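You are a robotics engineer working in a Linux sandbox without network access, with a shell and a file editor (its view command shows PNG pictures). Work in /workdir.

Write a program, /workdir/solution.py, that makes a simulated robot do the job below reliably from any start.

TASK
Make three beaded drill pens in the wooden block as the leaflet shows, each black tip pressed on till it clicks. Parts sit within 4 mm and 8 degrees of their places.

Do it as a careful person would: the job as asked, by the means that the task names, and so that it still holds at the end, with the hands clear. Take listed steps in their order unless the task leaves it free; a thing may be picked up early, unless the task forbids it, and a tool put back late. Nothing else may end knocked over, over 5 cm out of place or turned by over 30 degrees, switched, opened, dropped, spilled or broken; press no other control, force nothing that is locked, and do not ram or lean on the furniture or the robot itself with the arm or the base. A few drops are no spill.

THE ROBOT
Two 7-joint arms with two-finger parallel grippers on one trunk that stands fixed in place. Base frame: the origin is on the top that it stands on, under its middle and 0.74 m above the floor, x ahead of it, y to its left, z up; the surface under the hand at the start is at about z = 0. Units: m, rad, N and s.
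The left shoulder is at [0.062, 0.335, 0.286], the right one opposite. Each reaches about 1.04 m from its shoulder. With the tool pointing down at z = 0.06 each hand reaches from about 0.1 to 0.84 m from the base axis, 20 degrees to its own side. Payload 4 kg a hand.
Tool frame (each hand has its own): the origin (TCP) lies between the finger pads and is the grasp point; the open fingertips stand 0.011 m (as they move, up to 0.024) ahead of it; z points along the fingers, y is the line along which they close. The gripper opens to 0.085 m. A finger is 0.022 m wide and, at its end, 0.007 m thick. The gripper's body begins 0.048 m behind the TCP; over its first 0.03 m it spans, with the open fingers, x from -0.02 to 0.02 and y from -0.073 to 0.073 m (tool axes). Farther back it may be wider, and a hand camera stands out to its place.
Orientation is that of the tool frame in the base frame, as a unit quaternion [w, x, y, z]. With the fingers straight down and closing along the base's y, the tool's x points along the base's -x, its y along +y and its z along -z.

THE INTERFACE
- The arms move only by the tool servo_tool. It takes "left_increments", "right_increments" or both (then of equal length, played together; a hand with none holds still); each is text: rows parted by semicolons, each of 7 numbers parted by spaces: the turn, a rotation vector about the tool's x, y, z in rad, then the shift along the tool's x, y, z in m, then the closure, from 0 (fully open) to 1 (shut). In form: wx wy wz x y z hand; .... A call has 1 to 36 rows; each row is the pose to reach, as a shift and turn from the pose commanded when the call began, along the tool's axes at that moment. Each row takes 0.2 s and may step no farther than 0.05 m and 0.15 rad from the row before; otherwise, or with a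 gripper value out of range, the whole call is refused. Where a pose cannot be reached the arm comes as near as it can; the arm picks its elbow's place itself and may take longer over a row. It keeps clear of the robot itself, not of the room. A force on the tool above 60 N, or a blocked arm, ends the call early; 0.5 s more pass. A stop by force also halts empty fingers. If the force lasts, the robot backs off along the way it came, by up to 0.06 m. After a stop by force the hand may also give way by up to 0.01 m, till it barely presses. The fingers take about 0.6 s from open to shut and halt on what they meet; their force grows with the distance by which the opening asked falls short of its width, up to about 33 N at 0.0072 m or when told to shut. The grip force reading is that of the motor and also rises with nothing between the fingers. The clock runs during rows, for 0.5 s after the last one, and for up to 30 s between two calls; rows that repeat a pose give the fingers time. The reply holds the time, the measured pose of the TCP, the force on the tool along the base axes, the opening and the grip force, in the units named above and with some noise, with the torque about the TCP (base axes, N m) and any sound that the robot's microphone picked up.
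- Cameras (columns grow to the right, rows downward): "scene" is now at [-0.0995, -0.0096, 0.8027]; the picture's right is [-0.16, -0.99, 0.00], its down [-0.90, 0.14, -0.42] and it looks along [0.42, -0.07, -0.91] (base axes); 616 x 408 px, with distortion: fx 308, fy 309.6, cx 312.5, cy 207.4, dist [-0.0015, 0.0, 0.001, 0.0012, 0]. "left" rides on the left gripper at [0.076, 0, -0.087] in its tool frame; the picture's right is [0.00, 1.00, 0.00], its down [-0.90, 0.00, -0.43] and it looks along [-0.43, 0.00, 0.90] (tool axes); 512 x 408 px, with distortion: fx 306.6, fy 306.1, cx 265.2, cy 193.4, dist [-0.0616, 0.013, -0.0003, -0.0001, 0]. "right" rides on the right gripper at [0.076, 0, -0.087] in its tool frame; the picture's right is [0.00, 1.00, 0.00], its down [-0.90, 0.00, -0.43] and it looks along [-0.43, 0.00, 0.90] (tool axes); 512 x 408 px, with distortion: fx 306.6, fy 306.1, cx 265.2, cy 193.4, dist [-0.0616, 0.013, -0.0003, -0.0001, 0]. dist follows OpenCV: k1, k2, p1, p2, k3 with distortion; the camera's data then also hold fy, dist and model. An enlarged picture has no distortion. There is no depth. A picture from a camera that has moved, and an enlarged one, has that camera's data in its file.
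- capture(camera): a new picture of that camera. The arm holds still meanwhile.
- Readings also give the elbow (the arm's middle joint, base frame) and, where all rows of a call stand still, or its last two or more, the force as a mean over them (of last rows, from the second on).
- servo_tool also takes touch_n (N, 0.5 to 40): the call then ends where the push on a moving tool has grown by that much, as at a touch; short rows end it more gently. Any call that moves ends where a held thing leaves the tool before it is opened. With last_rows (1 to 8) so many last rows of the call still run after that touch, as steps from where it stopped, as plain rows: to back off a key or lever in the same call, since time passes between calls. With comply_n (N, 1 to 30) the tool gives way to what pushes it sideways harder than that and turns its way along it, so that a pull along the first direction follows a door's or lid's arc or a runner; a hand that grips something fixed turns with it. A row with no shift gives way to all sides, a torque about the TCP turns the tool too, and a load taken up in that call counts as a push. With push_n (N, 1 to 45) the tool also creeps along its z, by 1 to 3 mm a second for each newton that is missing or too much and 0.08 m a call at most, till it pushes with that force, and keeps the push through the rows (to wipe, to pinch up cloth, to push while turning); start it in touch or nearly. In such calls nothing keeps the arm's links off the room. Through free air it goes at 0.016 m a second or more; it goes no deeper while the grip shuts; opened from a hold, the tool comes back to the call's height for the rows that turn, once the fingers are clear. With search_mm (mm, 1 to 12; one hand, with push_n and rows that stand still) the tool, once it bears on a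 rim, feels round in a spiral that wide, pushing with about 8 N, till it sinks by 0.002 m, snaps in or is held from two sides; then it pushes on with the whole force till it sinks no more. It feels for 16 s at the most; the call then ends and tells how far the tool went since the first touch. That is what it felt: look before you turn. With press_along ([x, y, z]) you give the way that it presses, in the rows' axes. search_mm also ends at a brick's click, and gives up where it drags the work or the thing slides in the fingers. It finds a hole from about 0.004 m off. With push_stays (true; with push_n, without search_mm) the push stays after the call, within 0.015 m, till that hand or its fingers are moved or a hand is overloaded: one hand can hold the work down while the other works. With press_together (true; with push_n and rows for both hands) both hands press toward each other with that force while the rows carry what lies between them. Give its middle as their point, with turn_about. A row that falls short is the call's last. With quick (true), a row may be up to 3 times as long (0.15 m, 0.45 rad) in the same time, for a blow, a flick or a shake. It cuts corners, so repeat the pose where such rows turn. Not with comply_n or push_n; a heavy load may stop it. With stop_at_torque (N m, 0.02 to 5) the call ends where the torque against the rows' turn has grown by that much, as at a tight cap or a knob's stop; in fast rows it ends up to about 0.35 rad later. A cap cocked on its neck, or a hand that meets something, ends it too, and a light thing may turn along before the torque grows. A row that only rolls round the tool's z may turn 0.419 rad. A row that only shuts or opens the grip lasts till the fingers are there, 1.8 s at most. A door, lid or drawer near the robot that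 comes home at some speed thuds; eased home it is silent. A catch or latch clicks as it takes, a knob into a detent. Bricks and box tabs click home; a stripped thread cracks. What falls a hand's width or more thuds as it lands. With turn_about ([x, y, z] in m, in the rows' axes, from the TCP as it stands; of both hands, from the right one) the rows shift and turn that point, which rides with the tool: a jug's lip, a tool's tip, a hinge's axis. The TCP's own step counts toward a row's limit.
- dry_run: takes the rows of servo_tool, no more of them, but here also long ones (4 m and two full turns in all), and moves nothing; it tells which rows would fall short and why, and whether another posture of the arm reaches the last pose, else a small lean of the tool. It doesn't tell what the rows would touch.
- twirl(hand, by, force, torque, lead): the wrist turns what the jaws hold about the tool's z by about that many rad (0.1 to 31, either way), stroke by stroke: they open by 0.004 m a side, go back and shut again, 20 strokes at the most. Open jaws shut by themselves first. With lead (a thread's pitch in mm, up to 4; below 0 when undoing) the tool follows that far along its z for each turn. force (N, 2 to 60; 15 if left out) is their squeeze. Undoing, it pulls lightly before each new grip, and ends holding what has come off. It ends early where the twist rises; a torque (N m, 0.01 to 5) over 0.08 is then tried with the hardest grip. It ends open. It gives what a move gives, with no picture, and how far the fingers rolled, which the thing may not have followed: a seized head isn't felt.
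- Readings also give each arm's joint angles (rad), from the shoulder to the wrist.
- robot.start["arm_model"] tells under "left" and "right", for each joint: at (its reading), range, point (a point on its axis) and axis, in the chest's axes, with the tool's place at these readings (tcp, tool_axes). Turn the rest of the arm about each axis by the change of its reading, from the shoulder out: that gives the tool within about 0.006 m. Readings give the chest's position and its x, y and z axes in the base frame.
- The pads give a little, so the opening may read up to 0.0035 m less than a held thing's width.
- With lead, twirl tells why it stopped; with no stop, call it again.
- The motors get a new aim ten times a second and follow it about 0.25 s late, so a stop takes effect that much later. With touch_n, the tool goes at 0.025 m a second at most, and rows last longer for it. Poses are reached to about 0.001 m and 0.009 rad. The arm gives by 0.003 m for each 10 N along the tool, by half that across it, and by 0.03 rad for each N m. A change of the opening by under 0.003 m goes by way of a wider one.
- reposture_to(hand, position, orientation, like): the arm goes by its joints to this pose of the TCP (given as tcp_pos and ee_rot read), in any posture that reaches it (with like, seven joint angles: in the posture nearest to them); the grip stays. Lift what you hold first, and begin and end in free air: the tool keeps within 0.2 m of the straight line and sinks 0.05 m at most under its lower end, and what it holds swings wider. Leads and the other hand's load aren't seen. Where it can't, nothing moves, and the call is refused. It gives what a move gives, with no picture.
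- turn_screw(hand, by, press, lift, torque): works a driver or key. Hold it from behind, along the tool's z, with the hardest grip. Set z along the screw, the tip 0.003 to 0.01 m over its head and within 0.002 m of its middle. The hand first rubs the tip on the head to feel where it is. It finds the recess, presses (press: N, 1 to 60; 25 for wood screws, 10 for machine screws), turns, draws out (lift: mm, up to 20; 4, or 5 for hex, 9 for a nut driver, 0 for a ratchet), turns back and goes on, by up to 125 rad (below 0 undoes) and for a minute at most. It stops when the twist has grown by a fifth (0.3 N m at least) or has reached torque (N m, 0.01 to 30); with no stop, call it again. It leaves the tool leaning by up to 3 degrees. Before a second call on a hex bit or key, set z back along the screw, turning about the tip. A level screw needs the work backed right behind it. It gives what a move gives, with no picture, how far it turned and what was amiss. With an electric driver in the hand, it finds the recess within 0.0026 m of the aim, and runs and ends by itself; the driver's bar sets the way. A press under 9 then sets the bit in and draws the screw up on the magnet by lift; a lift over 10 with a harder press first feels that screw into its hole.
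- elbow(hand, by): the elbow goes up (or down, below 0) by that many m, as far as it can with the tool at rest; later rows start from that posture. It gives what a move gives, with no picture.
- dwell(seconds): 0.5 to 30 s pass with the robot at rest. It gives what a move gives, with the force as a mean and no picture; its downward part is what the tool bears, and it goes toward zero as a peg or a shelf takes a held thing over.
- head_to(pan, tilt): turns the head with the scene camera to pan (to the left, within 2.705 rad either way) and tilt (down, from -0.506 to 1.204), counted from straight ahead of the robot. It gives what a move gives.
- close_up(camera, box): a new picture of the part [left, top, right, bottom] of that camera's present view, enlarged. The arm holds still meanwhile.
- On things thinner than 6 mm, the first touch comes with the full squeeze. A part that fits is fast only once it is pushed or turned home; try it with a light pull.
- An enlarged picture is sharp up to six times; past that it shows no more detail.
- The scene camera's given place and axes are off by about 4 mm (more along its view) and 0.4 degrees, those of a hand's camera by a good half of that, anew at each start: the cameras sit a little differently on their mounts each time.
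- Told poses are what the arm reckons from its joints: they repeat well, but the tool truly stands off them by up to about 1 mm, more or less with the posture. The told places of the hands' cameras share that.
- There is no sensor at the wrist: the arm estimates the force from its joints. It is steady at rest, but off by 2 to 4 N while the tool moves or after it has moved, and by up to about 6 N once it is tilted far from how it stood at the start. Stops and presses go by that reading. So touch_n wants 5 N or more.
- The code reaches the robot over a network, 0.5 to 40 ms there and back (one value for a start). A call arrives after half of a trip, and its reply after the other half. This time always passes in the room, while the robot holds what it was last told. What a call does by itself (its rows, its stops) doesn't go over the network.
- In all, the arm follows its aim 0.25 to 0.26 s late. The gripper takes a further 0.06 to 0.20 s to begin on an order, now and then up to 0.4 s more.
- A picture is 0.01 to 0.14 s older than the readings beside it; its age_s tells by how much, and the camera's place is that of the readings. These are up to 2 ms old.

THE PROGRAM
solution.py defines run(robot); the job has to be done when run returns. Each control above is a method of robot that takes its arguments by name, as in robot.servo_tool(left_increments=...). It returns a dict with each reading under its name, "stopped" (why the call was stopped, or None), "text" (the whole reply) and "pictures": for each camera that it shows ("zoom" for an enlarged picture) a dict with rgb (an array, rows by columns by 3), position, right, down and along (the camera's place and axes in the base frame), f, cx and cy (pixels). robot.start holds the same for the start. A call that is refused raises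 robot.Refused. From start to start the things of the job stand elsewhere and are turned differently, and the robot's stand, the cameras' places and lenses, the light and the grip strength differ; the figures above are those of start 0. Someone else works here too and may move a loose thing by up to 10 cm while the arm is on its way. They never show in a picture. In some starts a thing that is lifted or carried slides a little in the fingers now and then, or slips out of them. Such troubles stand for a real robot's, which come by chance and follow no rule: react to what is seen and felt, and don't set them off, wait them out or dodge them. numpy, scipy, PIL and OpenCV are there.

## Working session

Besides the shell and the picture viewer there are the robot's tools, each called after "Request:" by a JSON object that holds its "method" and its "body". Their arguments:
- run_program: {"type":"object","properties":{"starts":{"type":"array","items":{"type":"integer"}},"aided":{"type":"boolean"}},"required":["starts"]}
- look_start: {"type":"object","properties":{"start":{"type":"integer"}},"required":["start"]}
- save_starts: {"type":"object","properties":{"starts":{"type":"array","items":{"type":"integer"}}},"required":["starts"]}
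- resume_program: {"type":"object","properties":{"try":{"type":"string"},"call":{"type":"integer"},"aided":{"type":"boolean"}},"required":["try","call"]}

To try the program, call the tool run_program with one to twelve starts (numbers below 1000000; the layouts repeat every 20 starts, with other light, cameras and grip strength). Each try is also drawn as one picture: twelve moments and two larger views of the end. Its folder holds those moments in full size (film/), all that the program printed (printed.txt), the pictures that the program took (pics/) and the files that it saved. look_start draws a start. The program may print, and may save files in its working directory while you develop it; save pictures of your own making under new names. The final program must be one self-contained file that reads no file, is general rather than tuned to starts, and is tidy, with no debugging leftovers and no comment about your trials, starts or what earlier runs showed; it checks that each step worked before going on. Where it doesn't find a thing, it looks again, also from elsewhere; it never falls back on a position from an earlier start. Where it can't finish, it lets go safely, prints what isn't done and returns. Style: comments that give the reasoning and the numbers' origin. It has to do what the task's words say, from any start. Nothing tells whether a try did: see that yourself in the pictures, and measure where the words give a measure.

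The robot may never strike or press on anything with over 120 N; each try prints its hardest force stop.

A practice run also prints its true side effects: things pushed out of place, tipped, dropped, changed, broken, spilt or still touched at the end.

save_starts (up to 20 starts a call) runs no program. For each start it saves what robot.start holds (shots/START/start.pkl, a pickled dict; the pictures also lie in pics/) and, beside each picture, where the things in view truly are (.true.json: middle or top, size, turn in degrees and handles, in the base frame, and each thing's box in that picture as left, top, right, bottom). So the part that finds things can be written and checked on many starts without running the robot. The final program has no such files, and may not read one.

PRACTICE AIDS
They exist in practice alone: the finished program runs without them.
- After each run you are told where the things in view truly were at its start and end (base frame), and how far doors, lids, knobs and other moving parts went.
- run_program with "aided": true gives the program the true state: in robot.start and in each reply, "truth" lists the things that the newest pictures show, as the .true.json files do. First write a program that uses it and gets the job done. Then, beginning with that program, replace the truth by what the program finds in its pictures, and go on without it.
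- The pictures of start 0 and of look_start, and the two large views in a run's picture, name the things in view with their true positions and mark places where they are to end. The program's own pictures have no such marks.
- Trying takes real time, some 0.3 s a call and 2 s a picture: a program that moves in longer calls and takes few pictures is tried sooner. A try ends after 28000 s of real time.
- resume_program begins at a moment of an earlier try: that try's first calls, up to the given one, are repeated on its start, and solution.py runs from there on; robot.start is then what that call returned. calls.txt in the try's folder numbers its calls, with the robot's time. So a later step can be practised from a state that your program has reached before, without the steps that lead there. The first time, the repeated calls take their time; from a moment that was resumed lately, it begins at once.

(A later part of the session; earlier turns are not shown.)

```bash
cd /workdir && sed -n 15,112p dev/p6_plan.py; cat dev/p4_kit.py dev/p4b_fingers.py
```

```text
class Goal:
    """Poses to choose from for a held part: its seat on a pen, or spots to set it down for a better hold."""
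    shape: Shape
    spots: np.ndarray
    pen: int = None
    fall: float = 0         # it is let go so much higher than usual

    def __post_init__(self):
        # Each spot stands for all the turns, and for both ends, that are as good.
        step = self.shape.period if self.shape.period and self.pen is not None else np.radians(15)
        turns = pose(rotation=turn(Z, np.arange(0, 2 * np.pi - 1e-6, step)))
        if self.shape.reversible:
            turns = np.concatenate([turns, turns @ pose(rotation=turn(X, np.pi))])
        self.spots = (np.reshape(self.spots, (-1, 1, 4, 4)) @ turns).reshape(-1, 4, 4)

    @property
    def rise(self):
        """How far above the spot the part is brought first: high enough to see what it goes onto."""
        if self.pen is None:
            return 0.03
        top = BLOCK_TOP if self.shape is BARREL else ROD_TOP
        return top + 0.010 + self.shape.radius - self.shape.foot - self.spots[0, 2, 3]

    @property
    def mouth(self):
        """Where the close fit begins: the hole in the block, the top of the barrel's body, or the rod's."""
        height = BLOCK_TOP if self.shape is BARREL else BODY_TOP if self.shape is GRIP else ROD_TOP
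        return np.append(self.spots[0, :2, 3], height)

    @property
    def entry(self):
        """How far above its seat the part is then. A barrel's nib and cone go in first."""
        return self.mouth[2] - self.shape.foot - self.spots[0, 2, 3] - 0.0143 * (self.shape is BARREL)

    def tools(self, hold, slack=0):
        """The tool poses that put a part there that is held in this way. At a pen the hand's camera has to
        see the part from the side, and a tip has to be pressed along the fingers."""
        tools, give = self.spots @ np.linalg.inv(hold), 50 * slack
        tilts = tilt_of(tools) - give
        if self.pen is None:
            return tools[(tilts < np.radians(58)) & (np.abs(tools[:, 2, 1]) < 0.4 + give)]
        sight = tools[:, 2, :3] @ unit(0.02 * Z - CAMERA_AT)
        seen = (sight > -0.945 - give / 3) & (sight < 0.1 + give) | (self.shape is BARREL)
        return tools[seen & (tilts < np.radians(20 if self.shape is TIP else 92))]


@dataclass
class Plan:
    hand: str
    pick: np.ndarray        # the tool's pose when the fingers shut
    width: float            # of what they shut on
    opening: float          # before that
    goal: Goal
    cost: float
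    lever: np.ndarray = ()  # poses that pry the part loose before it is lifted


def tilt_of(tools):
    return np.arccos(np.clip(-tools[..., 2, 2], -1, 1))


def standoff(tools, by=STANDOFF):
    return shifted(tools, -by * tools[..., :3, 2])


def within_pad(across, back):
    """How far inside a pad's rounded outline a point lies that is so far behind the fingertips."""
    beyond = np.stack([np.abs(across) - 0.0066, 0.0044 - back], -1)
    return 0.0044 - np.linalg.norm(np.maximum(beyond, 0), axis=-1) - np.minimum(beyond.max(-1), 0)


def holds(part, stretch):
    """Tool poses that take the part by its sides, and their costs. The spin is that of the closing line
    about the part's axis, the slant that of the fingers against the axis. Holds are of one kind if the
    part then sits alike in the hand; the slant is a kind's first number."""
    shape, (width, low, high) = part.shape, stretch
    spins, slants = np.radians(grid((0, 360, 7.5 if shape.period else 10), (-180, 180, 15 if part.upright else 5)))
    rotations = part.frame[:3, :3] @ tool_rotation(spins, slants)
    rolls = np.arcsin(np.abs(rotations[:, 2, 1]).clip(max=1))
    phases = np.abs(wrap(spins + np.pi / 2 - shape.period / 2, shape.period)) / shape.period if shape.period else 0 * spins
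    costs = 2 * rolls + 2 * tilt_of(rotations)
    if shape.kind == "bead":        # it would turn in the fingers till they have two flats
        costs += 3 * phases
    keep = (tilt_of(rotations) < np.radians(56)) & (rolls < np.radians(23))
    rotations, slants, phases, costs = rotations[keep], slants[keep], phases[keep], costs[keep]

    # Where the middle of the part's stretch lies on the pads, and how much of the stretch they then touch.
    across, back = (values[:, None] for values in grid((-0.008, 0.009, 0.002), (-0.004, 0.011, 0.0015)))
    length = high - low
    along = np.linspace(-0.5, 0.5, 15)[:, None, None] * length
    axis = part.axis @ rotations
    inside = within_pad(across + along * axis[:, 0], back - along * axis[:, 2])
    touched = np.clip(inside / 0.002, 0, 1).mean(0) * length / min(length, 0.012)
    costs = costs + 3 * np.maximum(1 - touched, 0) + 400 * np.maximum(0.006 - inside.max(0), 0) + 60 * np.abs(across)
    place, way = np.nonzero((touched > 0.5) & (inside.max(0) > 0.0025))
    on_pad = np.column_stack([across, 0 * across, fingertips(width) - back])[place]
    middle = part.position + (low + high) / 2 * part.axis
    tools = pose(middle - np.einsum("nij,nj->ni", rotations[way], on_pad), rotations[way])


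# ------------------------------------------------------------------------------------------------
# The kit. All sizes were measured in enlarged pictures. A part's frame sits in its middle, with z
# along its axis, pointing up when the part is in its place.
# ------------------------------------------------------------------------------------------------

def lathe(profile, facets):
    """The corners of a turned body, from (height, radius) pairs in mm."""
    around = np.arange(facets) * 2 * np.pi / facets
    return np.array([(r * np.cos(a), r * np.sin(a), z) for z, r in profile for a in around]) / 1000


def rings(height, radius, facets):
    """The rims of a bore at the lower and the upper end, as marks."""
    closed = np.arange(facets + 1) % facets
    return [(lathe([(end * height, radius)], facets)[closed], end * Z) for end in (-1, 1)]


@dataclass(eq=False)
class Shape:
    kind: str
    pieces: list        # convex bodies, as their corners
    marks: list
    stretches: list     # where the fingers may hold it: width, and from where to where along the axis
    period: float       # the turn about the axis after which it looks the same; 0 if it is round
    reversible: bool    # whether both ends are alike

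    def __post_init__(self):
        self.corners = np.vstack(self.pieces)
        self.foot, self.length = self.corners[:, 2].min(), np.ptp(self.corners[:, 2])
        self.radius = np.hypot(self.corners[:, 0], self.corners[:, 1]).max()
        self.width = max(width for width, _, _ in self.stretches)
        self.model = Model(self.pieces, self.marks)

    def solids(self, frame):
        return [cylinder(*apply(frame, np.outer([piece[:, 2].min(), piece[:, 2].max()], Z)),
                         np.hypot(piece[:, 0], piece[:, 1]).max()) for piece in self.pieces]

    def spheres(self, frame):
        heights = np.linspace(-0.5, 0.5, 7) * max(self.length - 2 * self.radius, 0)
        return placed(np.array([(0, 0, z, self.radius, 0.003) for z in heights]), frame)


BARREL = Shape("barrel", [lathe([(-60.3, 1.15), (-53.5, 1.15)], 16),                    # brass nib
                          lathe([(-53.5, 2), (-46, 5), (9.5, 5)], 24),                  # body
                          lathe([(-28.5, 7.5), (-25.5, 7.5)], 24),                      # collar
                          lathe([(9.5, 1.4), (58.8, 1.4), (60.3, 0.7)], 16)],           # rod
               [], [(0.0028, 0.0095, 0.058), (0.010, -0.0255, 0.0095)], 0, False)
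GRIP = Shape("grip", [lathe([(-17, 7.5), (-13, 9), (13, 9), (17, 7.5)], 24)],
             rings(16, 5.3, 24), [(0.018, -0.013, 0.013)], 0, True)
TALL_BEAD = Shape("bead", [lathe([(-7.5, 5.5), (-4.6, 8.5), (4.6, 8.5), (7.5, 5.5)], 12)],
                  rings(7.5, 3.3, 12) + rings(6, 1.9, 12), [(0.0164, -0.0046, 0.0046)], np.pi / 6, True)
WIDE_BEAD = Shape("bead", [lathe([(-6.5, 7), (-3.7, 9.5), (3.7, 9.5), (6.5, 7)], 8)],
                  rings(6.5, 3.3, 8) + rings(5.1, 1.9, 8), [(0.0176, -0.0037, 0.0037)], np.pi / 4, True)
BLADE = np.array([(x, y, z) for x in (-1.3, 1.3) for y in (-5.2, 5.2) for z in (3.3, 11)]) / 1000
TIP = Shape("tip", [lathe([(-12, 6.75), (1.8, 6.75)], 24), BLADE], rings(12, 3.3, 24)[:1],
            [(0.0135, -0.012, 0.0018)], np.pi, False)
COLLAR_AT = -0.0285

# The leaflet's steps 2 to 7, each for the left, the middle and the right pen.
STEPS = [("silver",) * 3, ("lilac",) * 3, ("red", "green", "purple"), ("orange", "teal", "pink"),
         ("yellow", "blue", "white"), ("black",) * 3]
SHAPE_OF = {colour: shape for step, shape in
            zip(STEPS, (BARREL, GRIP, TALL_BEAD, WIDE_BEAD, TALL_BEAD, TIP)) for colour in step}


@dataclass(eq=False)
class Part:
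    colour: str
    frame: np.ndarray
    score: float = 1.0      # how well the picture that showed it bore it out

    @property
    def shape(self):
        return SHAPE_OF[self.colour]

    @property
    def position(self):
        return self.frame[:3, 3]

    @property
    def axis(self):
        return self.frame[:3, 2]

    @property
    def upright(self):
        return abs(self.axis[2]) > 0.995

    @property
    def name(self):
        return f"{self.colour} {self.shape.kind}"


# The bench's frame lies on the table under the block's middle hole, with y along the row of holes.
BOARD_TOP, BLOCK_TOP = 0.009, 0.049
BODY_TOP, ROD_TOP = BLOCK_TOP - COLLAR_AT + np.array([0.0098, 0.0603])     # of a barrel in its hole
BOARD = ([-0.100, -0.400, 0], [0.160, 0.400, BOARD_TOP])
BLOCK = ([-0.052, -0.105, BOARD_TOP], [0.028, 0.105, BLOCK_TOP])
TRAY = ([-0.135, 0.434, 0], [0.43, 0.70, 0.062])
TABLE = ([-0.375, -0.570, -0.2], [0.44, 0.70, 0])       # walls stand behind it and to its right
HOLES = np.array([(0, y, BLOCK_TOP) for y in (0.065, 0, -0.065)])
DOTS = np.array([hole - x * X for hole in HOLES for x in (0.0185, 0.030, 0.0415)])     # the colour legend
PEGS = np.array([(x, 0.360, 0) for x in (-0.050, 0.010, 0.070)])       # for the grips, and for the small parts:
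PINS = np.array([(x, y, 0) for x in (-0.055, 0, 0.055) for y in (-0.160, -0.215, -0.270, -0.340)])
RAILS, SLOTS = (-0.0336, 0.0095), (0.160, 0.220, 0.280)
# A barrel lies in a slot with its nib forward, or turned round about the middle between the rails.
RACK = np.array([pose([np.mean(RAILS) + 0.017 * way, y, 0.034], frame_along(way * X, Z))
                 for y in SLOTS for way in (-1, 1)])


def cuboid(low, high):
    return np.array([(x, y, z) for x in (low[0], high[0]) for y in (low[1], high[1]) for z in (low[2], high[2])])


def rectangle(left, right, bottom, top):
    return np.array([(0, left, bottom), (0, right, bottom), (0, right, top), (0, left, top), (0, left, bottom)]), -X


RACK_BOXES = [([x - 0.004, 0.140, BOARD_TOP], [x + 0.004, 0.300, 0.0292]) for x in RAILS] + [
    ([x - 0.004, y - 0.0095, 0.0292], [x + 0.004, y + 0.0095, 0.0340]) for x in RAILS for y in SLOTS]     # cheeks
CIRCLES = [(centre + rings(1, 5.1, 24)[1][0] * [1, 1, 0], Z) for centre in (*HOLES, *DOTS)]
BLOCK_MODEL = Model([cuboid(*BLOCK)], CIRCLES, 0.002)
BOARD_MODEL = Model([cuboid(*corners) for corners in (BOARD, *RACK_BOXES[:2])], [], 0.003)
BENCH_MODEL = Model([cuboid(*corners) for corners in (BLOCK, BOARD, *RACK_BOXES[:2])], CIRCLES, 0.003)
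# The leaflet is an A3 sheet that leans back; the dark view from above is at its lower right.
LEAFLET_LEAN, SHEET, PANEL = 0.56, (0.210, -0.210, 0.003, 0.300), (-0.010, -0.190, 0.014, 0.081)
LEAFLET_MODEL = Model([], [rectangle(*SHEET), rectangle(*PANEL)], 0.004)


@dataclass
class Bench:
    """Everything that stands on the table."""
    frame: np.ndarray                                       # of the board
    block: np.ndarray                                       # the same, till the loose block is shifted
    leaflet: np.ndarray                                     # middle of its foot, z up its face
    loose: list = field(default_factory=list)
    pens: list = field(default_factory=lambda: [[], [], []])
    doubts: list = field(default_factory=list)              # what the last pictures showed too faintly
    decoys: list = field(default_factory=list)              # what a close look showed not to be a part

    @property
    def parts(self):
        return self.loose + sum(self.pens, [])

    def point(self, *local):
        return apply(self.frame, [local])[0]

    def local(self, corners, points):
        """The points in the frame that these corners are given in."""
        frame = self.block if corners is BLOCK else self.frame
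        return (np.asarray(points) - frame[:3, 3]) @ frame[:3, :3]

    def over(self, corners, point, border=0.0):
        at = self.local(corners, point)[:2]
        return np.all(at > np.subtract(corners[0][:2], border)) and np.all(at < np.add(corners[1][:2], border))

    def move_block(self, frame):
        for part in sum(self.pens, []):
            part.frame = frame @ np.linalg.inv(self.block) @ part.frame
        self.block = frame

    def seat(self, pen, shape):
        """The place of the next part on this pen, turned as the leaflet's view from above has it. The
        grip rests on the barrel's collar, the first bead on the top of its body."""
        if shape is BARREL:
            height = -COLLAR_AT
        elif shape is GRIP:
            height = 0.003 - shape.foot
        else:
            height = BODY_TOP - BLOCK_TOP + sum(part.shape.length for part in self.pens[pen][2:]) - shape.foot
        return self.block @ pose(HOLES[pen] + height * Z)

    def missing(self, colour):
        """How many parts of this colour the pens still lack."""
        return sum(STEPS, ()).count(colour) - sum(part.colour == colour for part in sum(self.pens, []))

    def furniture(self):
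        return [box(self.frame, *corners) for corners in (
            BOARD, TRAY, ([-1, -1, -0.2], [1, 1.5, 0]), ([-1, -1, 0], [1, TABLE[0][1], 2]),
            ([TABLE[1][0], -1, 0], [1, 1.5, 2]), ([-1, 0.85, 0], [1, 1.5, 2]),      # shelves stand to the left
            ([-0.11, 0.47, 0], [0.43, 1.2, 0.11]))                                  # cloths in the tray
        ] + [box(self.block, *BLOCK), box(self.leaflet, [-0.003, -0.215, 0], [0.05, 0.215, 0.303])]

    def solids(self, without=None):
        solids = self.furniture() + [box(self.frame, *corners) for corners in RACK_BOXES]
        for feet, height, radius in ((PEGS, 0.026, 0.004), (PINS, 0.015, 0.002)):
            solids += [cylinder(foot, foot + height * Z, radius) for foot in apply(self.frame, feet)]
        return solids + [solid for part in self.parts if part is not without
                         for solid in part.shape.solids(part.frame)]

    def cover(self, point, without=()):
        """The things near this point, which may hide some of what is there."""
        return [(BOARD_MODEL, self.frame), (BLOCK_MODEL, self.block)] + [
            (part.shape.model, part.frame) for part in self.parts
            if part not in without and np.linalg.norm((part.position - point)[:2]) < 0.08]


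def slab(outline, low, high):
    """A flat body between two values of y, from its outline in x and z."""
    return np.array([(x, y, z) for x, z in outline for y in (low, high)])


def finger_model(opening, pads_only=False):
    """Pads, fingers, links and palm in the tool's frame. A pad is 22 by 37 mm with rounded corners; a pale
    stripe runs along its side, from 1.6 to 6.6 mm behind its face."""
    face, tip = opening / 2, fingertips(opening)
    rear, quarter = tip - 0.0372, np.linspace(0, np.pi / 2, 5)
    corner = np.column_stack([0.0066 + 0.0044 * np.cos(quarter), tip - 0.0044 * (1 - np.sin(quarter))])
    outline = np.vstack([corner, corner * [-1, 1], [(0.011, rear), (-0.011, rear)]])
    bodies = [slab(outline, face, face + 0.0066),
              slab([(x, z) for x in (-0.007, 0.007) for z in (tip - 0.006, rear)], face + 0.0066, face + 0.013),
              np.array([(x, y, z) for x in (-0.0175, 0.0175) for y, z in (
                  (face + 0.003, rear - 0.004), (face + 0.03, rear - 0.006), (0.071, -0.075), (0.006, -0.06))]),
              slab([(x, z) for x in (-0.04, 0.04) for z in (-0.075, -0.3)], 0, 0.042)]
    stripe = np.array([(0.011, face + 0.0016, z) for z in (tip - 0.0044, rear)])
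    mirrors = ([1, 1, 1], [1, -1, 1])
    return Model([body * mirror for body in bodies[:1 if pads_only else None] for mirror in mirrors],
                 [(stripe * mirror, X) for mirror in mirrors])


def camera_correction(views, tool):
    """Where a hand's camera truly sits, told by where it sees the open pads. This also leaves out the
    arm's own error, which the told camera pose shares with the told tool pose."""
    pads = finger_model(FULL_OPENING, pads_only=True)
    pads.points = pads.points - CAMERA_AT
    told = tool @ pose(CAMERA_AT)
    fit = Fit(pads, told, [0.0025] * 3 + [0.003] * 3, tool[:3, :3]).refine(
        views, (0.003, 0.0015, 0.0008, 0.0004, 0.0002, 0.0001), draws=1000)
    camera = views[0].told
    return np.linalg.inv(camera) @ told @ np.linalg.inv(fit.frame) @ camera, fit.score
```

```bash
cd /workdir && sed -n 1,330p dev/p8_job.py
```

```text
# ------------------------------------------------------------------------------------------------
# Looking
# ------------------------------------------------------------------------------------------------

# A true fit scores 0.45 to 0.8, one that has the thing wrongly turned less, one to the bare bench under 0.2.
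SURE, PRESENT = 0.42, 0.3
# The stretch of table, in the bench's frame, over which parts are looked for.
SEARCH_X, SEARCH_Y = (-0.30, 0.24), (-0.53, 0.46)


class Eyes:
    """The three cameras, and the corrections from their told places to their true ones."""

    def __init__(self, arms):
        self.arms = arms
        self.lenses = {camera: View(picture) for camera, picture in arms.reply["pictures"].items()}
        self.mounts = {hand: np.linalg.inv(arms.tool(hand)) @ self.lenses[hand].told for hand in HANDS}
        self.corrections = {camera: np.eye(4) for camera in self.lenses}

    def lens(self, camera):
        """The camera as it stands now, to aim with; its picture is an old one."""
        lens = self.lenses[camera]
        told = self.arms.tool(camera) @ self.mounts[camera] if camera in HANDS else lens.told
        lens.frame = told @ self.corrections[camera]
        return lens

    def wide(self, camera):
        picture = self.arms.call("capture", camera=camera)["pictures"][camera]
        self.lenses[camera] = View(picture)
        return View(picture, self.corrections[camera])

    def enlarged(self, camera, middle, share):
        size = self.lenses[camera].size
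        half = np.clip(share, 1 / 6, 1) * size / 2
        middle = np.clip(middle, half, size - half)
        corners = np.rint([middle - half, middle + half]).astype(int).ravel().tolist()
        return View(self.arms.call("close_up", camera=camera, box=corners)["pictures"]["zoom"],
                    self.corrections[camera])

    def close(self, camera, points, border):
        """An enlarged picture of these points with a border (m) round them."""
        lens = self.lens(camera)
        pixels, margin = lens.project(points), border * lens.scale(np.mean(points, axis=0))
        low, high = np.maximum(pixels.min(0) - margin, 0), np.minimum(pixels.max(0) + margin, lens.size)
        return self.enlarged(camera, (low + high) / 2, np.max((high - low) / lens.size))

    def tiles(self, points):
        """The head's view of all between these points, in overlapping pieces of two pixels to the mm."""
        lens, share = self.lens("scene"), 1 / 4.5
        pixels, size = lens.project(points), share * lens.size
        low, high = np.maximum(pixels.min(0), 0), np.minimum(pixels.max(0), lens.size)
        columns, rows = (np.linspace(a + step / 2, b - step / 2, int((b - a - step) / (step - 12)) + 2)
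                         for a, b, step in zip(low, high, size))
        return [self.enlarged("scene", np.array([column, row]), share) for row in rows for column in columns]

    def hands(self):
        """The hands that are at work, as things that hide others."""
        return [(finger_model(self.arms.opening(hand)), self.arms.tool(hand))
                for hand in HANDS if not self.arms.rests(hand)]


class Scout:
    """Finds out where things are, and keeps the bench's record of them true."""

    def __init__(self, arms):
        self.arms, self.eyes = arms, Eyes(arms)

    @property
    def bench(self):
        return self.arms.bench

    def get_bearings(self):
        """Find block and leaflet with the head, and then the block again with a hand, which knows its own
        camera's place to a fraction of a millimetre. The difference is the error of the head's camera."""
        view = self.eyes.lens("scene")
        for pan in (0, 0.4, -0.4, None):
            block = find_block(view, BENCH_MODEL)
            leaflet = find_leaflet(view, block.frame)
            if block.score > SURE and leaflet.score > PRESENT:
                break
            if pan is None:
                raise Hopeless("the block and the leaflet aren't to be seen")
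            self.arms.call("head_to", pan=pan, tilt=1.1)
            view = self.eyes.wide("scene")
        self.arms.bench = Bench(block.frame, block.frame, leaflet.frame)
        self.arms.rest_poses = {hand: shifted(REST[hand], block.frame[1, 3] * Y) for hand in HANDS}
        self.arms.rest_both()
        for hand in HANDS:
            self.calibrate(hand)
        self.bench.frame = self.bench.block = self.measure_bench()
        self.bench.leaflet = self.bench.frame @ np.linalg.inv(block.frame) @ leaflet.frame
        self.survey(calibrate=True)

    def calibrate(self, hand):
        """If something behind the pads blurs their outline, turn the hand and look again."""
        pads = [(0.005, side * 0.0455, fingertips(FULL_OPENING) - 0.012) for side in (1, -1)]
        for bearing in (0.5, -0.5, 1.0, 0):
            tool = self.arms.tool(hand)
            correction, score = camera_correction(
                [self.eyes.close(hand, apply(tool, [pad]), 0.024) for pad in pads], tool)
            if score > SURE:
                self.eyes.corrections[hand] = correction
                return
            self.arms.travel(hand, pose(tool[:3, 3], tool_rotation(bearing)))
        raise Trouble(f"the {hand} camera doesn't see its own fingers")

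    def look_at(self, point, distance, **wishes):
        """Aim a hand's camera at the point; tell which hand it is, or None if none can."""
        for hand, tool in viewpoints(self.arms, point, distance, **wishes)[:24:2]:
            if self.arms.has_way(hand, tool, 0.03):
                self.arms.bring(hand, tool, 0.03)
                return hand
        return None

    def watcher(self):
        """The hand whose camera is to see the held part go to its place, or None. A barrel reaches out of its
        own hand's view or behind the fingers, so the other hand comes and looks at it from the side."""
        arms, holder = self.arms, self.arms.holder
        if arms.load.shape is not BARREL:
            return holder
        frame = arms.load_frame()
        swing = np.cross(arms.tool(holder)[:3, 1], frame[:3, 2])
        return self.look_at(apply(frame, [-0.05 * Z])[0], 0.21, hands=[other(holder)], across=swing)

    def measure_bench(self):
        sight = np.zeros(3)
        for _ in range(3):
            hand = self.look_at(self.bench.point(-0.012, 0, BLOCK_TOP), 0.22, across=sight)
            if hand is None:
                break
            view = self.eyes.wide(hand)
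            fits = [Fit(BENCH_MODEL, shifted(self.bench.frame, [x, y, 0]), [0.005, 0.005, 0.0003, 0, 0, 0.015])
                    for x in (-0.01, 0, 0.01) for y in (-0.01, 0, 0.01)]
            fit = best_fit(fits, [view], (0.008, 0.004, 0.002, 0.001, 0.0005), self.eyes.hands(), 500)
            if fit.score > SURE:
                return fit.frame
            sight = view.frame[:3, 2]
        raise Trouble("the hands' cameras don't find the block")

    def blockers(self, camera):
        """What may stand between this camera and a loose part."""
        fixed = replace(self.bench, loose=[]).solids() + TRUNK
        for hand in HANDS:
            fixed += ([box(self.arms.tool(hand), [-0.018, -0.075, -0.05], [0.018, 0.075, 0.024])] if hand == camera
                      else arm_solids(hand, self.arms.joints(hand)))
        return fixed

    def survey(self, calibrate=False):
        """Look the table over with the head. The first time, block and board show where its camera truly
        sits; later on, it shows whether they have been shifted."""
        bench = self.bench
        self.arms.rest_both()
        wide = self.eyes.wide("scene")
        views = self.eyes.tiles(apply(bench.frame, [(x, y, 0) for x in SEARCH_X for y in SEARCH_Y]))

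        def refit(model, frames, spread):
            showing = [view for view in views if view.inside(view.project(apply(frames[0], model.points))).sum() > 40]
            return best_fit([Fit(model, frame, spread) for frame in frames], showing or [wide],
                            (0.008, 0.004, 0.002, 0.001),
                            [(part.shape.model, part.frame) for part in sum(bench.pens, [])], 500)

        if calibrate:
            fit = refit(BENCH_MODEL, [bench.frame], [0.006, 0.006, 0.005, 0.007, 0.007, 0.007])
            true = bench.frame @ np.linalg.inv(fit.frame) @ wide.frame if fit.score > SURE else wide.frame
            self.eyes.corrections["scene"] = np.linalg.inv(wide.told) @ true
            for view in views:
                view.frame = true
        else:
            sliding = [0.006, 0.006, 0, 0, 0, 0.02]
            block = refit(BLOCK_MODEL, [bench.block], sliding)
            if block.score < SURE:
                block = refit(BLOCK_MODEL, [find_block(wide, BLOCK_MODEL).frame], sliding)
            if block.score < SURE:
                raise Hopeless("the block no longer stands on the board")
            # The block has slid on the board, or the board has taken it along.
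            board = refit(BOARD_MODEL, [bench.frame, block.frame @ np.linalg.inv(bench.block) @ bench.frame], sliding)
            bench.move_block(block.frame)
            bench.frame = board.frame if board.score > SURE else bench.frame
        notice(views, bench, self.blockers("scene"))
        return views

    def find(self, colour):
        """The loose parts of this colour. If none is known, the head looks; then a hand goes over the
        table, first where the head can't see. Whatever shows faintly is given a close look: in a bright
        picture, little more is left of a white bead than its bore."""
        def known():
            return [part for part in self.bench.loose if part.colour == colour]

        def follow_doubts():
            for part in [part for part in self.bench.doubts if part.colour == colour][:2]:
                hand = not known() and self.look_at(part.position, 0.17)
                if hand:
                    self.bench.loose.append(part)
                    self.inspect(hand, part)

        if not known():
            views = self.survey()
            x, y = grid((*SEARCH_X, 0.03), (*SEARCH_Y, 0.03))
            spots = apply(self.bench.frame, np.column_stack([x, y, 0 * x + 0.016]))
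            spots = spots[np.min([solid.distance(spots) for solid in self.blockers("scene")], axis=0) > 0.006]
            urgency = 1.0 + 9 * ~in_plain_view(views, spots, self.blockers("scene"))
            follow_doubts()
            while not known() and urgency.any():
                apart = np.linalg.norm(spots[:, None] - spots, axis=-1)
                chosen = np.argmax((apart < 0.09) @ urgency * (urgency > 0))
                hand = self.look_at(spots[chosen], 0.24)
                if hand:
                    view = self.eyes.wide(hand)
                    notice([view], self.bench, self.blockers(hand))
                    urgency[in_plain_view([view], spots, self.blockers(hand)) & (apart[chosen] < 0.18)] = 0
                    follow_doubts()
                urgency[apart[chosen] < 0.035] = 0
        if not known():
            raise Hopeless(f"no {colour} part is to be found")
        return known()

    def inspect(self, hand, part):
        """Measure a loose part closely. If it isn't there, see what else is near, and tell False."""
        bench = self.bench
        view = self.eyes.close(hand, apply(part.frame, part.shape.corners), 0.014)
        cover = bench.cover(part.position, [part]) + self.eyes.hands()
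        rivals = []
        if part.shape is BARREL:
            rivals += [judged(view, bench, part.colour, [Fit(BARREL.model, way, [0.003, 0.002, 0.0005, 0, 0, 0.01])],
                              FINE, cover, 400) for way in bench.frame @ RACK if gap(way, part.frame)[0] < 0.04]
        if all(rival.score < PRESENT for rival in rivals):
            rivals.append(identify(view, bench, part.colour, part.position, FINE, 0.62, cover, 250))
        best = max(rivals, key=lambda rival: rival.score)
        if best.score > PRESENT:
            alike = [Part(colour, best.frame) for colour in LOOKS
                     if SHAPE_OF[colour] is part.shape and bench.missing(colour)]
            truest, wanted = min(alike, key=lambda rival: colour_misfit(view, rival)), part.colour
            part.colour, part.frame, part.score = truest.colour, best.frame, MEASURED
            return part.colour == wanted
        bench.loose.remove(part)
        bench.decoys.append(part)
        notice([self.eyes.wide(hand)], bench, self.blockers(hand))
        return False

    def measure_hold(self, camera):
        """Note how the part truly sits in the fingers; tell whether it showed. The pads centre it and keep
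        it square to their faces, but it can slide and swing between them."""
        arms, shape = self.arms, self.arms.load.shape
        tool, guess = arms.tool(arms.holder), arms.load_frame()
        axes = frame_along(guess[:3, 2], np.cross(tool[:3, 1], guess[:3, 2]))
        view = self.eyes.close(camera, apply(guess, shape.corners), 0.009 + 0.1 * shape.length)
        cover = self.eyes.hands()
        if shape is BARREL:     # seen by the other arm, whose errors aren't the holder's
            spread, swings = [0.002, 0.001, 0.002, 0.004, 0.02, 0], (-0.5, 0.55, 0.1)
        else:
            spread, swings = [0.0012, 0.0004, 0.0012, 0.02, 0.04, 0.05 * bool(shape.period)], (-0.3, 0.4, 0.3)
        fit = best_fit([Fit(shape.model, guess, spread, axes)], [view], FINE[shape is not BARREL:], cover, 600)
        if fit.score < SURE + 0.08 * (shape is not BARREL):
            pads = apply(tool, [[0, 0, fingertips(0.01) - 0.006]])[0]
            slid = [pose(pads + axes @ [x, 0, z], turn(axes[:, 1], swing)) @ shifted(guess, -pads)
                    for x, z, swing in zip(*grid((-0.005, 0.006, 0.005), (-0.008, 0.009, 0.004), swings))]
            far = best_fit([Fit(shape.model, frame, np.multiply(spread, [2, 1, 2, 2, 3, 2]), axes) for frame in slid],
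                           [view], FINE, cover)
            fit = far if far.score > fit.score + 0.07 else fit
        if shape is not BARREL:
            fit = polished(fit, shape, view, cover, (-0.009, -0.006, -0.003, 0.003, 0.006, 0.009))
        if fit.score > PRESENT:
            arms.hold = np.linalg.inv(tool) @ fit.frame
        return fit.score > PRESENT

    def measure_pen(self, camera, pen):
        """The move from where the pen, or its hole, is thought to be to where this camera sees it; None if
        it isn't there. Held part and pen are seen from one place, so the camera's errors cancel."""
        bench, arms, parts = self.bench, self.arms, self.bench.pens[pen]
        cover = self.eyes.hands() + [(arms.load.shape.model, arms.load_frame())]
        if parts:       # a barrel has a degree of play in its hole
            frame = parts[0].frame
            model = Model([apply(np.linalg.inv(frame) @ part.frame, piece)
                           for part in parts for piece in part.shape.pieces])
            view = self.eyes.close(camera, apply(frame, np.outer([COLLAR_AT, -BARREL.foot], Z)), 0.012)
            fit = best_fit([Fit(model, frame, [0.0018, 0.0018, 0.0004, 0.005, 0.005, 0])], [view], FINE,
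                           cover + bench.cover(frame[:3, 3], parts), 600)
        else:
            frame, view = bench.block, self.eyes.wide(camera)
            fit = best_fit([Fit(BLOCK_MODEL, frame, [0.002, 0.002, 0.0004, 0, 0, 0.005])], [view], FINE[:4],
                           cover + [(part.shape.model, part.frame) for part in sum(bench.pens, [])], 600)
        return fit.frame @ np.linalg.inv(frame) if fit.score > PRESENT else None

    def look_on_pen(self, camera, shape, seat):
        """How far above its seat a part sits and how far it is turned from it; None if it isn't on the pen."""
        cover = self.bench.cover(seat[:3, 3]) + self.eyes.hands()
        spread = [0.0006, 0.0006, 0.0015, 0.01, 0.01, 0.12 * bool(shape.period)]
        view = self.eyes.close(camera, apply(seat, shape.corners), 0.012)
        fit = best_fit([Fit(shape.model, seat, spread)], [view], FINE[1:], cover, 600)
        if fit.score < SURE + 0.08 * (shape is not BARREL):
            rise = 0.02 if shape is BARREL else ROD_TOP - shape.foot - seat[2, 3]
            view = self.eyes.close(camera, np.vstack(apply(shifted(seat, np.outer([0, rise], Z)), shape.corners)), 0.008)
            fit = best_fit([Fit(shape.model, pose(seat[:3, 3] + up * Z, turn(Z, yaw) @ seat[:3, :3]), spread)
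                            for up, yaw in zip(*grid((0, rise, 0.003), (0, shape.period or 0.1, 0.26)))],
                           [view], FINE, cover)
        fit = polished(fit, shape, view, cover)
        turned = fit.frame[:3, :3] @ seat[:3, :3].T
        yaw = wrap(np.arctan2(turned[1, 0], turned[0, 0]), shape.period) if shape.period else 0
        return (fit.frame[2, 3] - seat[2, 3], yaw) if fit.score > PRESENT else None


# ------------------------------------------------------------------------------------------------
# The job
# ------------------------------------------------------------------------------------------------

TOUCH = 8           # N; the force reading wanders by up to 4 N while the tool moves
SQUEEZE = 0.008     # asking for this much less than a part's width gives the full grip
LET_FALL = 0.001    # a part is let go this far above its place, so that it is never pushed against it
PRESS_LIMIT = 26    # N
TRIES = 7


class Job:
    def __init__(self, robot):
        self.arms = Arms(robot)
        self.scout = Scout(self.arms)
        self.hand = None        # the working hand
        self.troubled = False   # whether it may still hold something, or have moved things

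    @property
    def bench(self):
        return self.arms.bench

    def reach_for(self, colour, pen):
        """Bring a hand before a part of this colour and measure it from there: the closing line then lies
        across the line of sight, so the part is centred between the pads however far off it truly is."""
        arms, scout = self.arms, self.scout
        for _ in range(6):
```

```bash
cd /workdir && sed -n 331,602p dev/p8_job.py; cat dev/off.py dev/tp.sh dev/mk.sh
```

```text
            parts = sorted(scout.find(colour), key=lambda part: part.position[1] if part.shape is BARREL
                           else -part.score - part.upright)
            parts.sort(key=lambda part: part.score < MEASURED)
            part, plan = next(((part, plan) for part in parts for plan in [plan_for(arms, part, pen)] if plan),
                              (parts[0], None))
            for _ in range(3):
                if plan:
                    self.hand = plan.hand
                    arms.bring(plan.hand, standoff(plan.pick), plan.opening)
                else:
                    self.hand = scout.look_at(part.position, 0.17)
                if self.hand is None:
                    raise Trouble(f"the {part.name} is out of reach")
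                was_upright = part.upright
                if not scout.inspect(self.hand, part):
                    break
                goals = [plan.goal] if plan and part.upright == was_upright else []
                plan = (prying_plan(arms, part) or first_plan(arms, part, goals, inertia=2)
                        or plan_for(arms, part, pen))
                if plan is None and self.slide(part):
                    break
                plan = plan or plan_for(arms, part, pen, finger_gap=FINGER_GAP / 2)
                if plan is None:
                    raise Trouble(f"there is no room to take hold of the {part.name}")
                distance, angle = gap(arms.tool(self.hand), standoff(plan.pick))
                if plan.hand == self.hand and distance < 0.015 and angle < 0.45:
                    return part, plan
        raise Trouble(f"the {colour} part is never where it was seen")

    def slide(self, part):
        """Draw a part out of its corner; tell whether there was a way to."""
        arms, way = self.arms, slide_for(self.arms, part)
        if way:
            self.hand, tool, opening, shift = way
            arms.bring(self.hand, standoff(tool), opening)
            part.score = 0.5
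            for goal in (tool, shifted(tool, shift)):
                if arms.line(self.hand, goal, 0.003, touch_n=TOUCH):
                    raise Trouble(f"the fingers met something beside the {part.name}")
            part.frame = shifted(part.frame, shift * (1 - FINGER_GAP / SLIDE))
            arms.line(self.hand, standoff(shifted(tool, shift * (1 - FINGER_GAP / SLIDE)), 0.002))
            arms.line(self.hand, standoff(arms.tool(self.hand)), 0.01)
        return bool(way)

    def grasp(self, pick, width, opening):
        """From the standoff, go in along the fingers and shut them."""
        arms, hand = self.arms, self.hand
        arms.line(hand, standoff(pick, 0.035))
        if abs(arms.opening(hand) - opening) > 0.0015:
            arms.set_opening(hand, opening)
        if arms.line(hand, pick, 0.004, touch_n=TOUCH):
            raise Trouble("the fingers met something on their way to the part")
        arms.settle(hand, pick)
        arms.set_opening(hand, width - SQUEEZE)
        if not arms.grips(hand) or not -0.0036 < arms.opening(hand) - width < 0.0025:
            raise Trouble(f"the fingers shut on {arms.opening(hand) * 1000:.0f} mm, not on the part")

    def pick_up(self, part, plan):
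        arms, hand = self.arms, self.hand
        part.score = 0.5        # from here on it may be pushed or dropped
        self.grasp(plan.pick, plan.width, plan.opening)
        arms.load, arms.holder, arms.hold = part, hand, np.linalg.inv(arms.tool(hand)) @ part.frame
        arms.hold[1, 3] = 0
        self.bench.loose.remove(part)
        stopped = (arms.play(hand, plan.lever, touch_n=PRESS_LIMIT)
                   or arms.line(hand, shifted(arms.tool(hand), 0.04 * Z), 0.01))
        if stopped:
            raise Trouble(f"lifting the {part.name}: {stopped}")

    def carry(self, goal, width):
        """Bring the held part above the handiest of the goal's spots, and tell which that is."""
        arms, hand = self.arms, self.hand
        arms.rest(other(hand))
        solids = arms.obstacles(hand)
        tools, costs, joints = placings(hand, goal, arms.hold, width, solids, SLACK)
        costs += 0.25 * np.abs(joints - inverse(hand, arms.tool(hand))[0]).max(-1)
        choice = shifted(tools[np.argsort(costs)[:np.isfinite(costs).sum()]], goal.rise * Z)
        if not len(choice):
            raise Trouble(f"the {arms.load.name} can't be brought to its place as it is held")
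        above = next((tool for tool in choice[:12]
                      if route(hand, arms.tool(hand), tool, arms.outline(hand), solids) is not None), choice[0])
        arms.travel(hand, above)
        arms.settle(hand, above)
        return shifted(above, -goal.rise * Z) @ arms.hold

    def aim(self, goal, width):
        """Carry the part above a spot and measure the hold there; tell the spot and the camera that watches.
        If the part has slid, the hand must stand otherwise than planned, so its way is chosen anew."""
        for _ in range(3):
            spot, hold = self.carry(goal, width), self.arms.hold
            camera = self.scout.watcher()
            if camera and not self.scout.measure_hold(camera) and goal.pen is not None:
                raise Trouble(f"the {self.arms.load.name} doesn't show between the fingers")
            distance, angle = gap(hold, self.arms.hold)
            if distance < 0.005 and angle < 0.15:
                break
        return spot, camera or self.hand

    def lower(self, spot, goal):
        """Line the part up above the spot and lower it gently; tell how far above the spot it stopped."""
        arms, hand = self.arms, self.hand
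        tool = spot @ np.linalg.inv(arms.hold)
        above = shifted(tool, (goal.rise - 0.008) * Z)
        arms.line(hand, above)
        arms.settle(hand, above)
        arms.line(hand, shifted(tool, (LET_FALL + goal.fall) * Z), 0.0025, touch_n=TOUCH)
        return arms.tool(hand)[2, 3] - tool[2, 3]

    def release(self, width):
        arms, hand = self.arms, self.hand
        arms.load = None
        arms.set_opening(hand, max(arms.opening(hand), width) + 2 * RELEASE_GAP)
        back = standoff(arms.tool(hand))
        arms.line(hand, back, 0.01)
        arms.line(hand, back)

    def set_down(self, goal, width):
        """If the part meets something on its way down, it is taken to another of the spots."""
        arms, part = self.arms, self.arms.load
        for last in (False, False, True):
            spot, _ = self.aim(goal, width)
            others = goal.spots[gap(goal.spots, spot)[0] > 0.045]
            if self.lower(spot, goal) < LET_FALL + goal.fall + 0.003 or last or not len(others):
                break
            arms.line(self.hand, shifted(arms.tool(self.hand), goal.rise * Z), 0.005)
            goal.spots = others
        self.release(width)
        part.frame = spot
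        self.bench.loose.append(part)
        arms.rest(other(self.hand))

    def press(self, clicks):
        """Push straight down till the tip clicks; tell whether it did. That takes about 10 N over the last
        4 mm. The arm gives way sideways as it pushes, so each small step aims at the same line again."""
        arms, hand = self.arms, self.hand
        start = arms.tool(hand)
        for _ in range(16):
            sunk = start[2, 3] - arms.tool(hand)[2, 3]
            if arms.clicks > clicks or sunk > 0.010 or arms.force(hand)[2] > PRESS_LIMIT:
                break
            arms.line(hand, shifted(start, -(sunk + 0.0015) * Z))
        if arms.clicks == clicks:
            arms.line(hand, shifted(arms.tool(hand), 0.0004 * max(arms.force(hand)[2], 0) * Z))     # ease off
        return arms.clicks > clicks

    def thread(self, goal, planned, camera):
        """Lower the held part onto the pen, and tell where its seat is as this camera sees it. If it stops
        on the rim, it is lifted and tried a little nearer or farther: that is what a picture tells worst."""
        arms, hand, scout, clicks = self.arms, self.hand, self.scout, self.arms.clicks
        for nudge in (0, 0.0012, -0.0012, 0.0024, -0.0024):
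            move = scout.measure_pen(camera, goal.pen)
            if move is None and not nudge:
                raise Trouble("the pen isn't where it was")
            if move is None:        # the part has stuck and taken the pen up with it: straight down again
                self.lower(shifted(arms.load_frame(), -goal.rise * Z), goal)
                break
            seat = shifted(planned, apply(move, [goal.mouth])[0] - goal.mouth)
            sight = unit((seat[:3, 3] - scout.eyes.lens(camera).position) * [1, 1, 0])
            short = self.lower(shifted(seat, nudge * sight), goal)
            if goal.shape is TIP:
                arms.set_opening(hand, 0)
                self.press(clicks)
                short = arms.load_frame()[2, 3] - seat[2, 3]
            if arms.clicks > clicks or short < goal.entry - 0.003 or not arms.grips(hand):
                break
            arms.line(hand, shifted(arms.tool(hand), (goal.rise - short) * Z), 0.005)
            scout.measure_hold(camera)
        else:
            raise Trouble(f"the {arms.load.name} doesn't go on")
        return seat

    def correct(self, part, seat, pen, clicks):
        """Take hold again of a part on a pen, turn it and push it to its seat; tell which camera can see it
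        then. It is never lifted: a tip that is halfway on would take the pen with it."""
        arms, goal = self.arms, Goal(part.shape, seat, pen)
        plan = first_plan(arms, part, [goal], hands=[self.hand], inertia=2)
        if plan:
            arms.bring(plan.hand, standoff(plan.pick), plan.opening)
            self.grasp(plan.pick, plan.width, plan.opening)
            home = seat @ np.linalg.inv(part.frame) @ plan.pick
            arms.line(plan.hand, shifted(home, max(plan.pick[2, 3] - home[2, 3], 0) * Z), touch_n=2 * TOUCH)
            arms.line(plan.hand, home, 0.0025, touch_n=TOUCH)
            if part.shape is TIP:
                self.press(clicks)
            self.release(plan.width)
        return plan and plan.hand

    def put_on_pen(self, goal, width):
        """Thread the part and look at it. If it hangs above its seat or is turned, that is put right."""
        arms, part, clicks = self.arms, self.arms.load, self.arms.clicks
        planned, camera = self.aim(goal, width)
        seat = self.thread(goal, planned, camera)
        self.release(width)
        for last in (False, False, False, True):
            seen = self.scout.look_on_pen(camera, part.shape, seat)
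            if seen is None:
                raise Trouble(f"the {part.name} isn't on its pen")
            rise, yaw = seen
            part.frame = pose(seat[:3, 3] + rise * Z, turn(Z, yaw) @ seat[:3, :3])
            unclicked = part.shape is TIP and arms.clicks == clicks
            if rise < 0.0025 and abs(yaw) < 0.09 and not unclicked:
                break
            camera = not last and self.correct(part, seat, goal.pen, clicks)
            if not camera:
                print(f"Not sure that the {part.name} on pen {goal.pen + 1} sits as it should.")
                break
        part.frame = self.bench.seat(goal.pen, part.shape) @ pose(rotation=turn(Z, yaw))
        self.bench.pens[goal.pen].append(part)
        arms.rest(other(self.hand))

    def let_go(self):
        """After trouble: set down what the hand still holds, and draw it back open."""
        arms, hand, part = self.arms, self.hand, self.arms.load
        if part and arms.grips(hand):
            try:
                spots = standing_spots(self.bench, part) + lying_spots(self.bench, part)
                return self.set_down(Goal(part.shape, spots), arms.opening(hand))
            except Trouble as trouble:
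                print(f"Then {trouble}.")
        if hand and not arms.rests(hand):
            self.release(0.01)

    def add(self, pen, colour):
        """Put a part of this colour on the pen; tell whether it is there now."""
        for _ in range(TRIES):
            try:
                if self.troubled:
                    self.let_go()
                    self.scout.survey()
                    self.troubled = False
                part, plan = self.reach_for(colour, pen)
                self.pick_up(part, plan)
                if plan.goal.pen is None:
                    self.set_down(plan.goal, plan.width)
                    if len(plan.lever):     # that may have nudged the board
                        self.scout.survey()
                else:
                    self.put_on_pen(plan.goal, plan.width)
                    return True
            except Hopeless:
                raise
            except Trouble as trouble:
                print(f"Pen {pen + 1}, {colour} {SHAPE_OF[colour].kind}: {trouble}.")
                self.troubled = True
        return False

    def make_pens(self):
        """Follow the leaflet step by step. A pen that lacks a part gets none of those that go above it."""
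        self.scout.get_bearings()
        for done, step in enumerate(STEPS):
            for pen, colour in enumerate(step):
                if len(self.bench.pens[pen]) == done:
                    self.add(pen, colour)

    def withdraw(self):
        if self.troubled:
            self.let_go()
        self.arms.rest_both()


def run(robot):
    job = Job(robot)
    for stage in (job.make_pens, job.withdraw):
        try:
            stage()
        except Trouble as trouble:
            print(f"Stopped: {trouble}.")
    for pen in range(3):
        lacking = [step[pen] for step in STEPS[len(job.bench.pens[pen]) if job.bench else 0:]]
        if lacking:
            print(f"Not done: pen {pen + 1} from the left lacks its",
                  ", ".join(f"{colour} {SHAPE_OF[colour].kind}" for colour in lacking))
# offline stand-in for the robot, to exercise the planner on the true layouts
exec(open('/workdir/dev/lg.py').read())
class Fake:
    Refused=KeyError
    def __init__(s,n): s.start=pickle.load(open(f'/workdir/shots/{n}/start.pkl','rb'))
def setq(arms,h,T):
    r=dict(arms.reply); r[h+'_tcp_pos']=T[:3,3]; r[h+'_ee_rot']=Rotation.from_matrix(T[:3,:3]).as_quat()[[3,0,1,2]]; r[h+'_joint angles']=inverse(h,T)[0]; arms.reply=r
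def truth_parts(things):
    out=[]
    for t in things:
        c=t['name'].split()[0]
        if c not in SHAPE_OF or 'tilt' not in t: continue
        if c=='silver': R=frame_along(-X,Z) if t['tilt']>45 else np.eye(3)
        elif t['tilt'] in (0,180): R=turn(Z,np.radians(t['yaw']+90*(c=='black')))
        else:
            a=np.radians(min(t['tilt'],180-t['tilt'])); R=frame_along(np.sin(a)*(Y if c=='lilac' and a<1.4 else X)+np.cos(a)*Z,Z)@turn(Z,SHAPE_OF[c].period/2)
        out.append(Part(c,pose(t['centre'],R)))
    return out
def world(n):
    things=json.load(open(f'/workdir/shots/{n}/pics/000_scene.true.json'))['things']
    b=things[0]['centre']; F=pose([b[0]+0.029,b[1]-0.280,0])
    arms=Arms(Fake(n)); fb=find_block(View(arms.reply['pictures']['scene']),BENCH_MODEL); fl=find_leaflet(View(arms.reply['pictures']['scene']),fb.frame)
    if gap(fb.frame,F)[0]>0.012 or fl.score<0.4: print('!! bench',fb.score,(fb.frame-F)[:3,3],fl.score)
    arms.bench=Bench(F,F,F@np.linalg.inv(fb.frame)@fl.frame,truth_parts(things))
    for c,f in pickle.load(open('/workdir/dev/odd.pkl','rb')).get(n,[]):
        arms.bench.loose=[p for p in arms.bench.loose if gap(p.frame,f)[0]>0.01]+[Part(c,f)]
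    arms.rest_poses={h:shifted(REST[h],F[1,3]*Y) for h in HANDS}
    for h in HANDS: setq(arms,h,arms.rest_poses[h])
    return arms
(OMP_NUM_THREADS=1 timeout 500 python /workdir/dev/tplan.py 0 1 2 3 4 5 6 7 8 9 > /tmp/o1 2>&1 &  OMP_NUM_THREADS=1 timeout 500 python /workdir/dev/tplan.py 10 11 12 13 14 15 16 17 18 19 > /tmp/o2 2>&1; wait); cat /tmp/o1 /tmp/o2
#!/bin/bash
cd /workdir; dev/b.sh dev/p[0-8]*.py dev/q_trace.py && python -c "import solution" && (python -m pyflakes solution.py 2>/dev/null | head)
```

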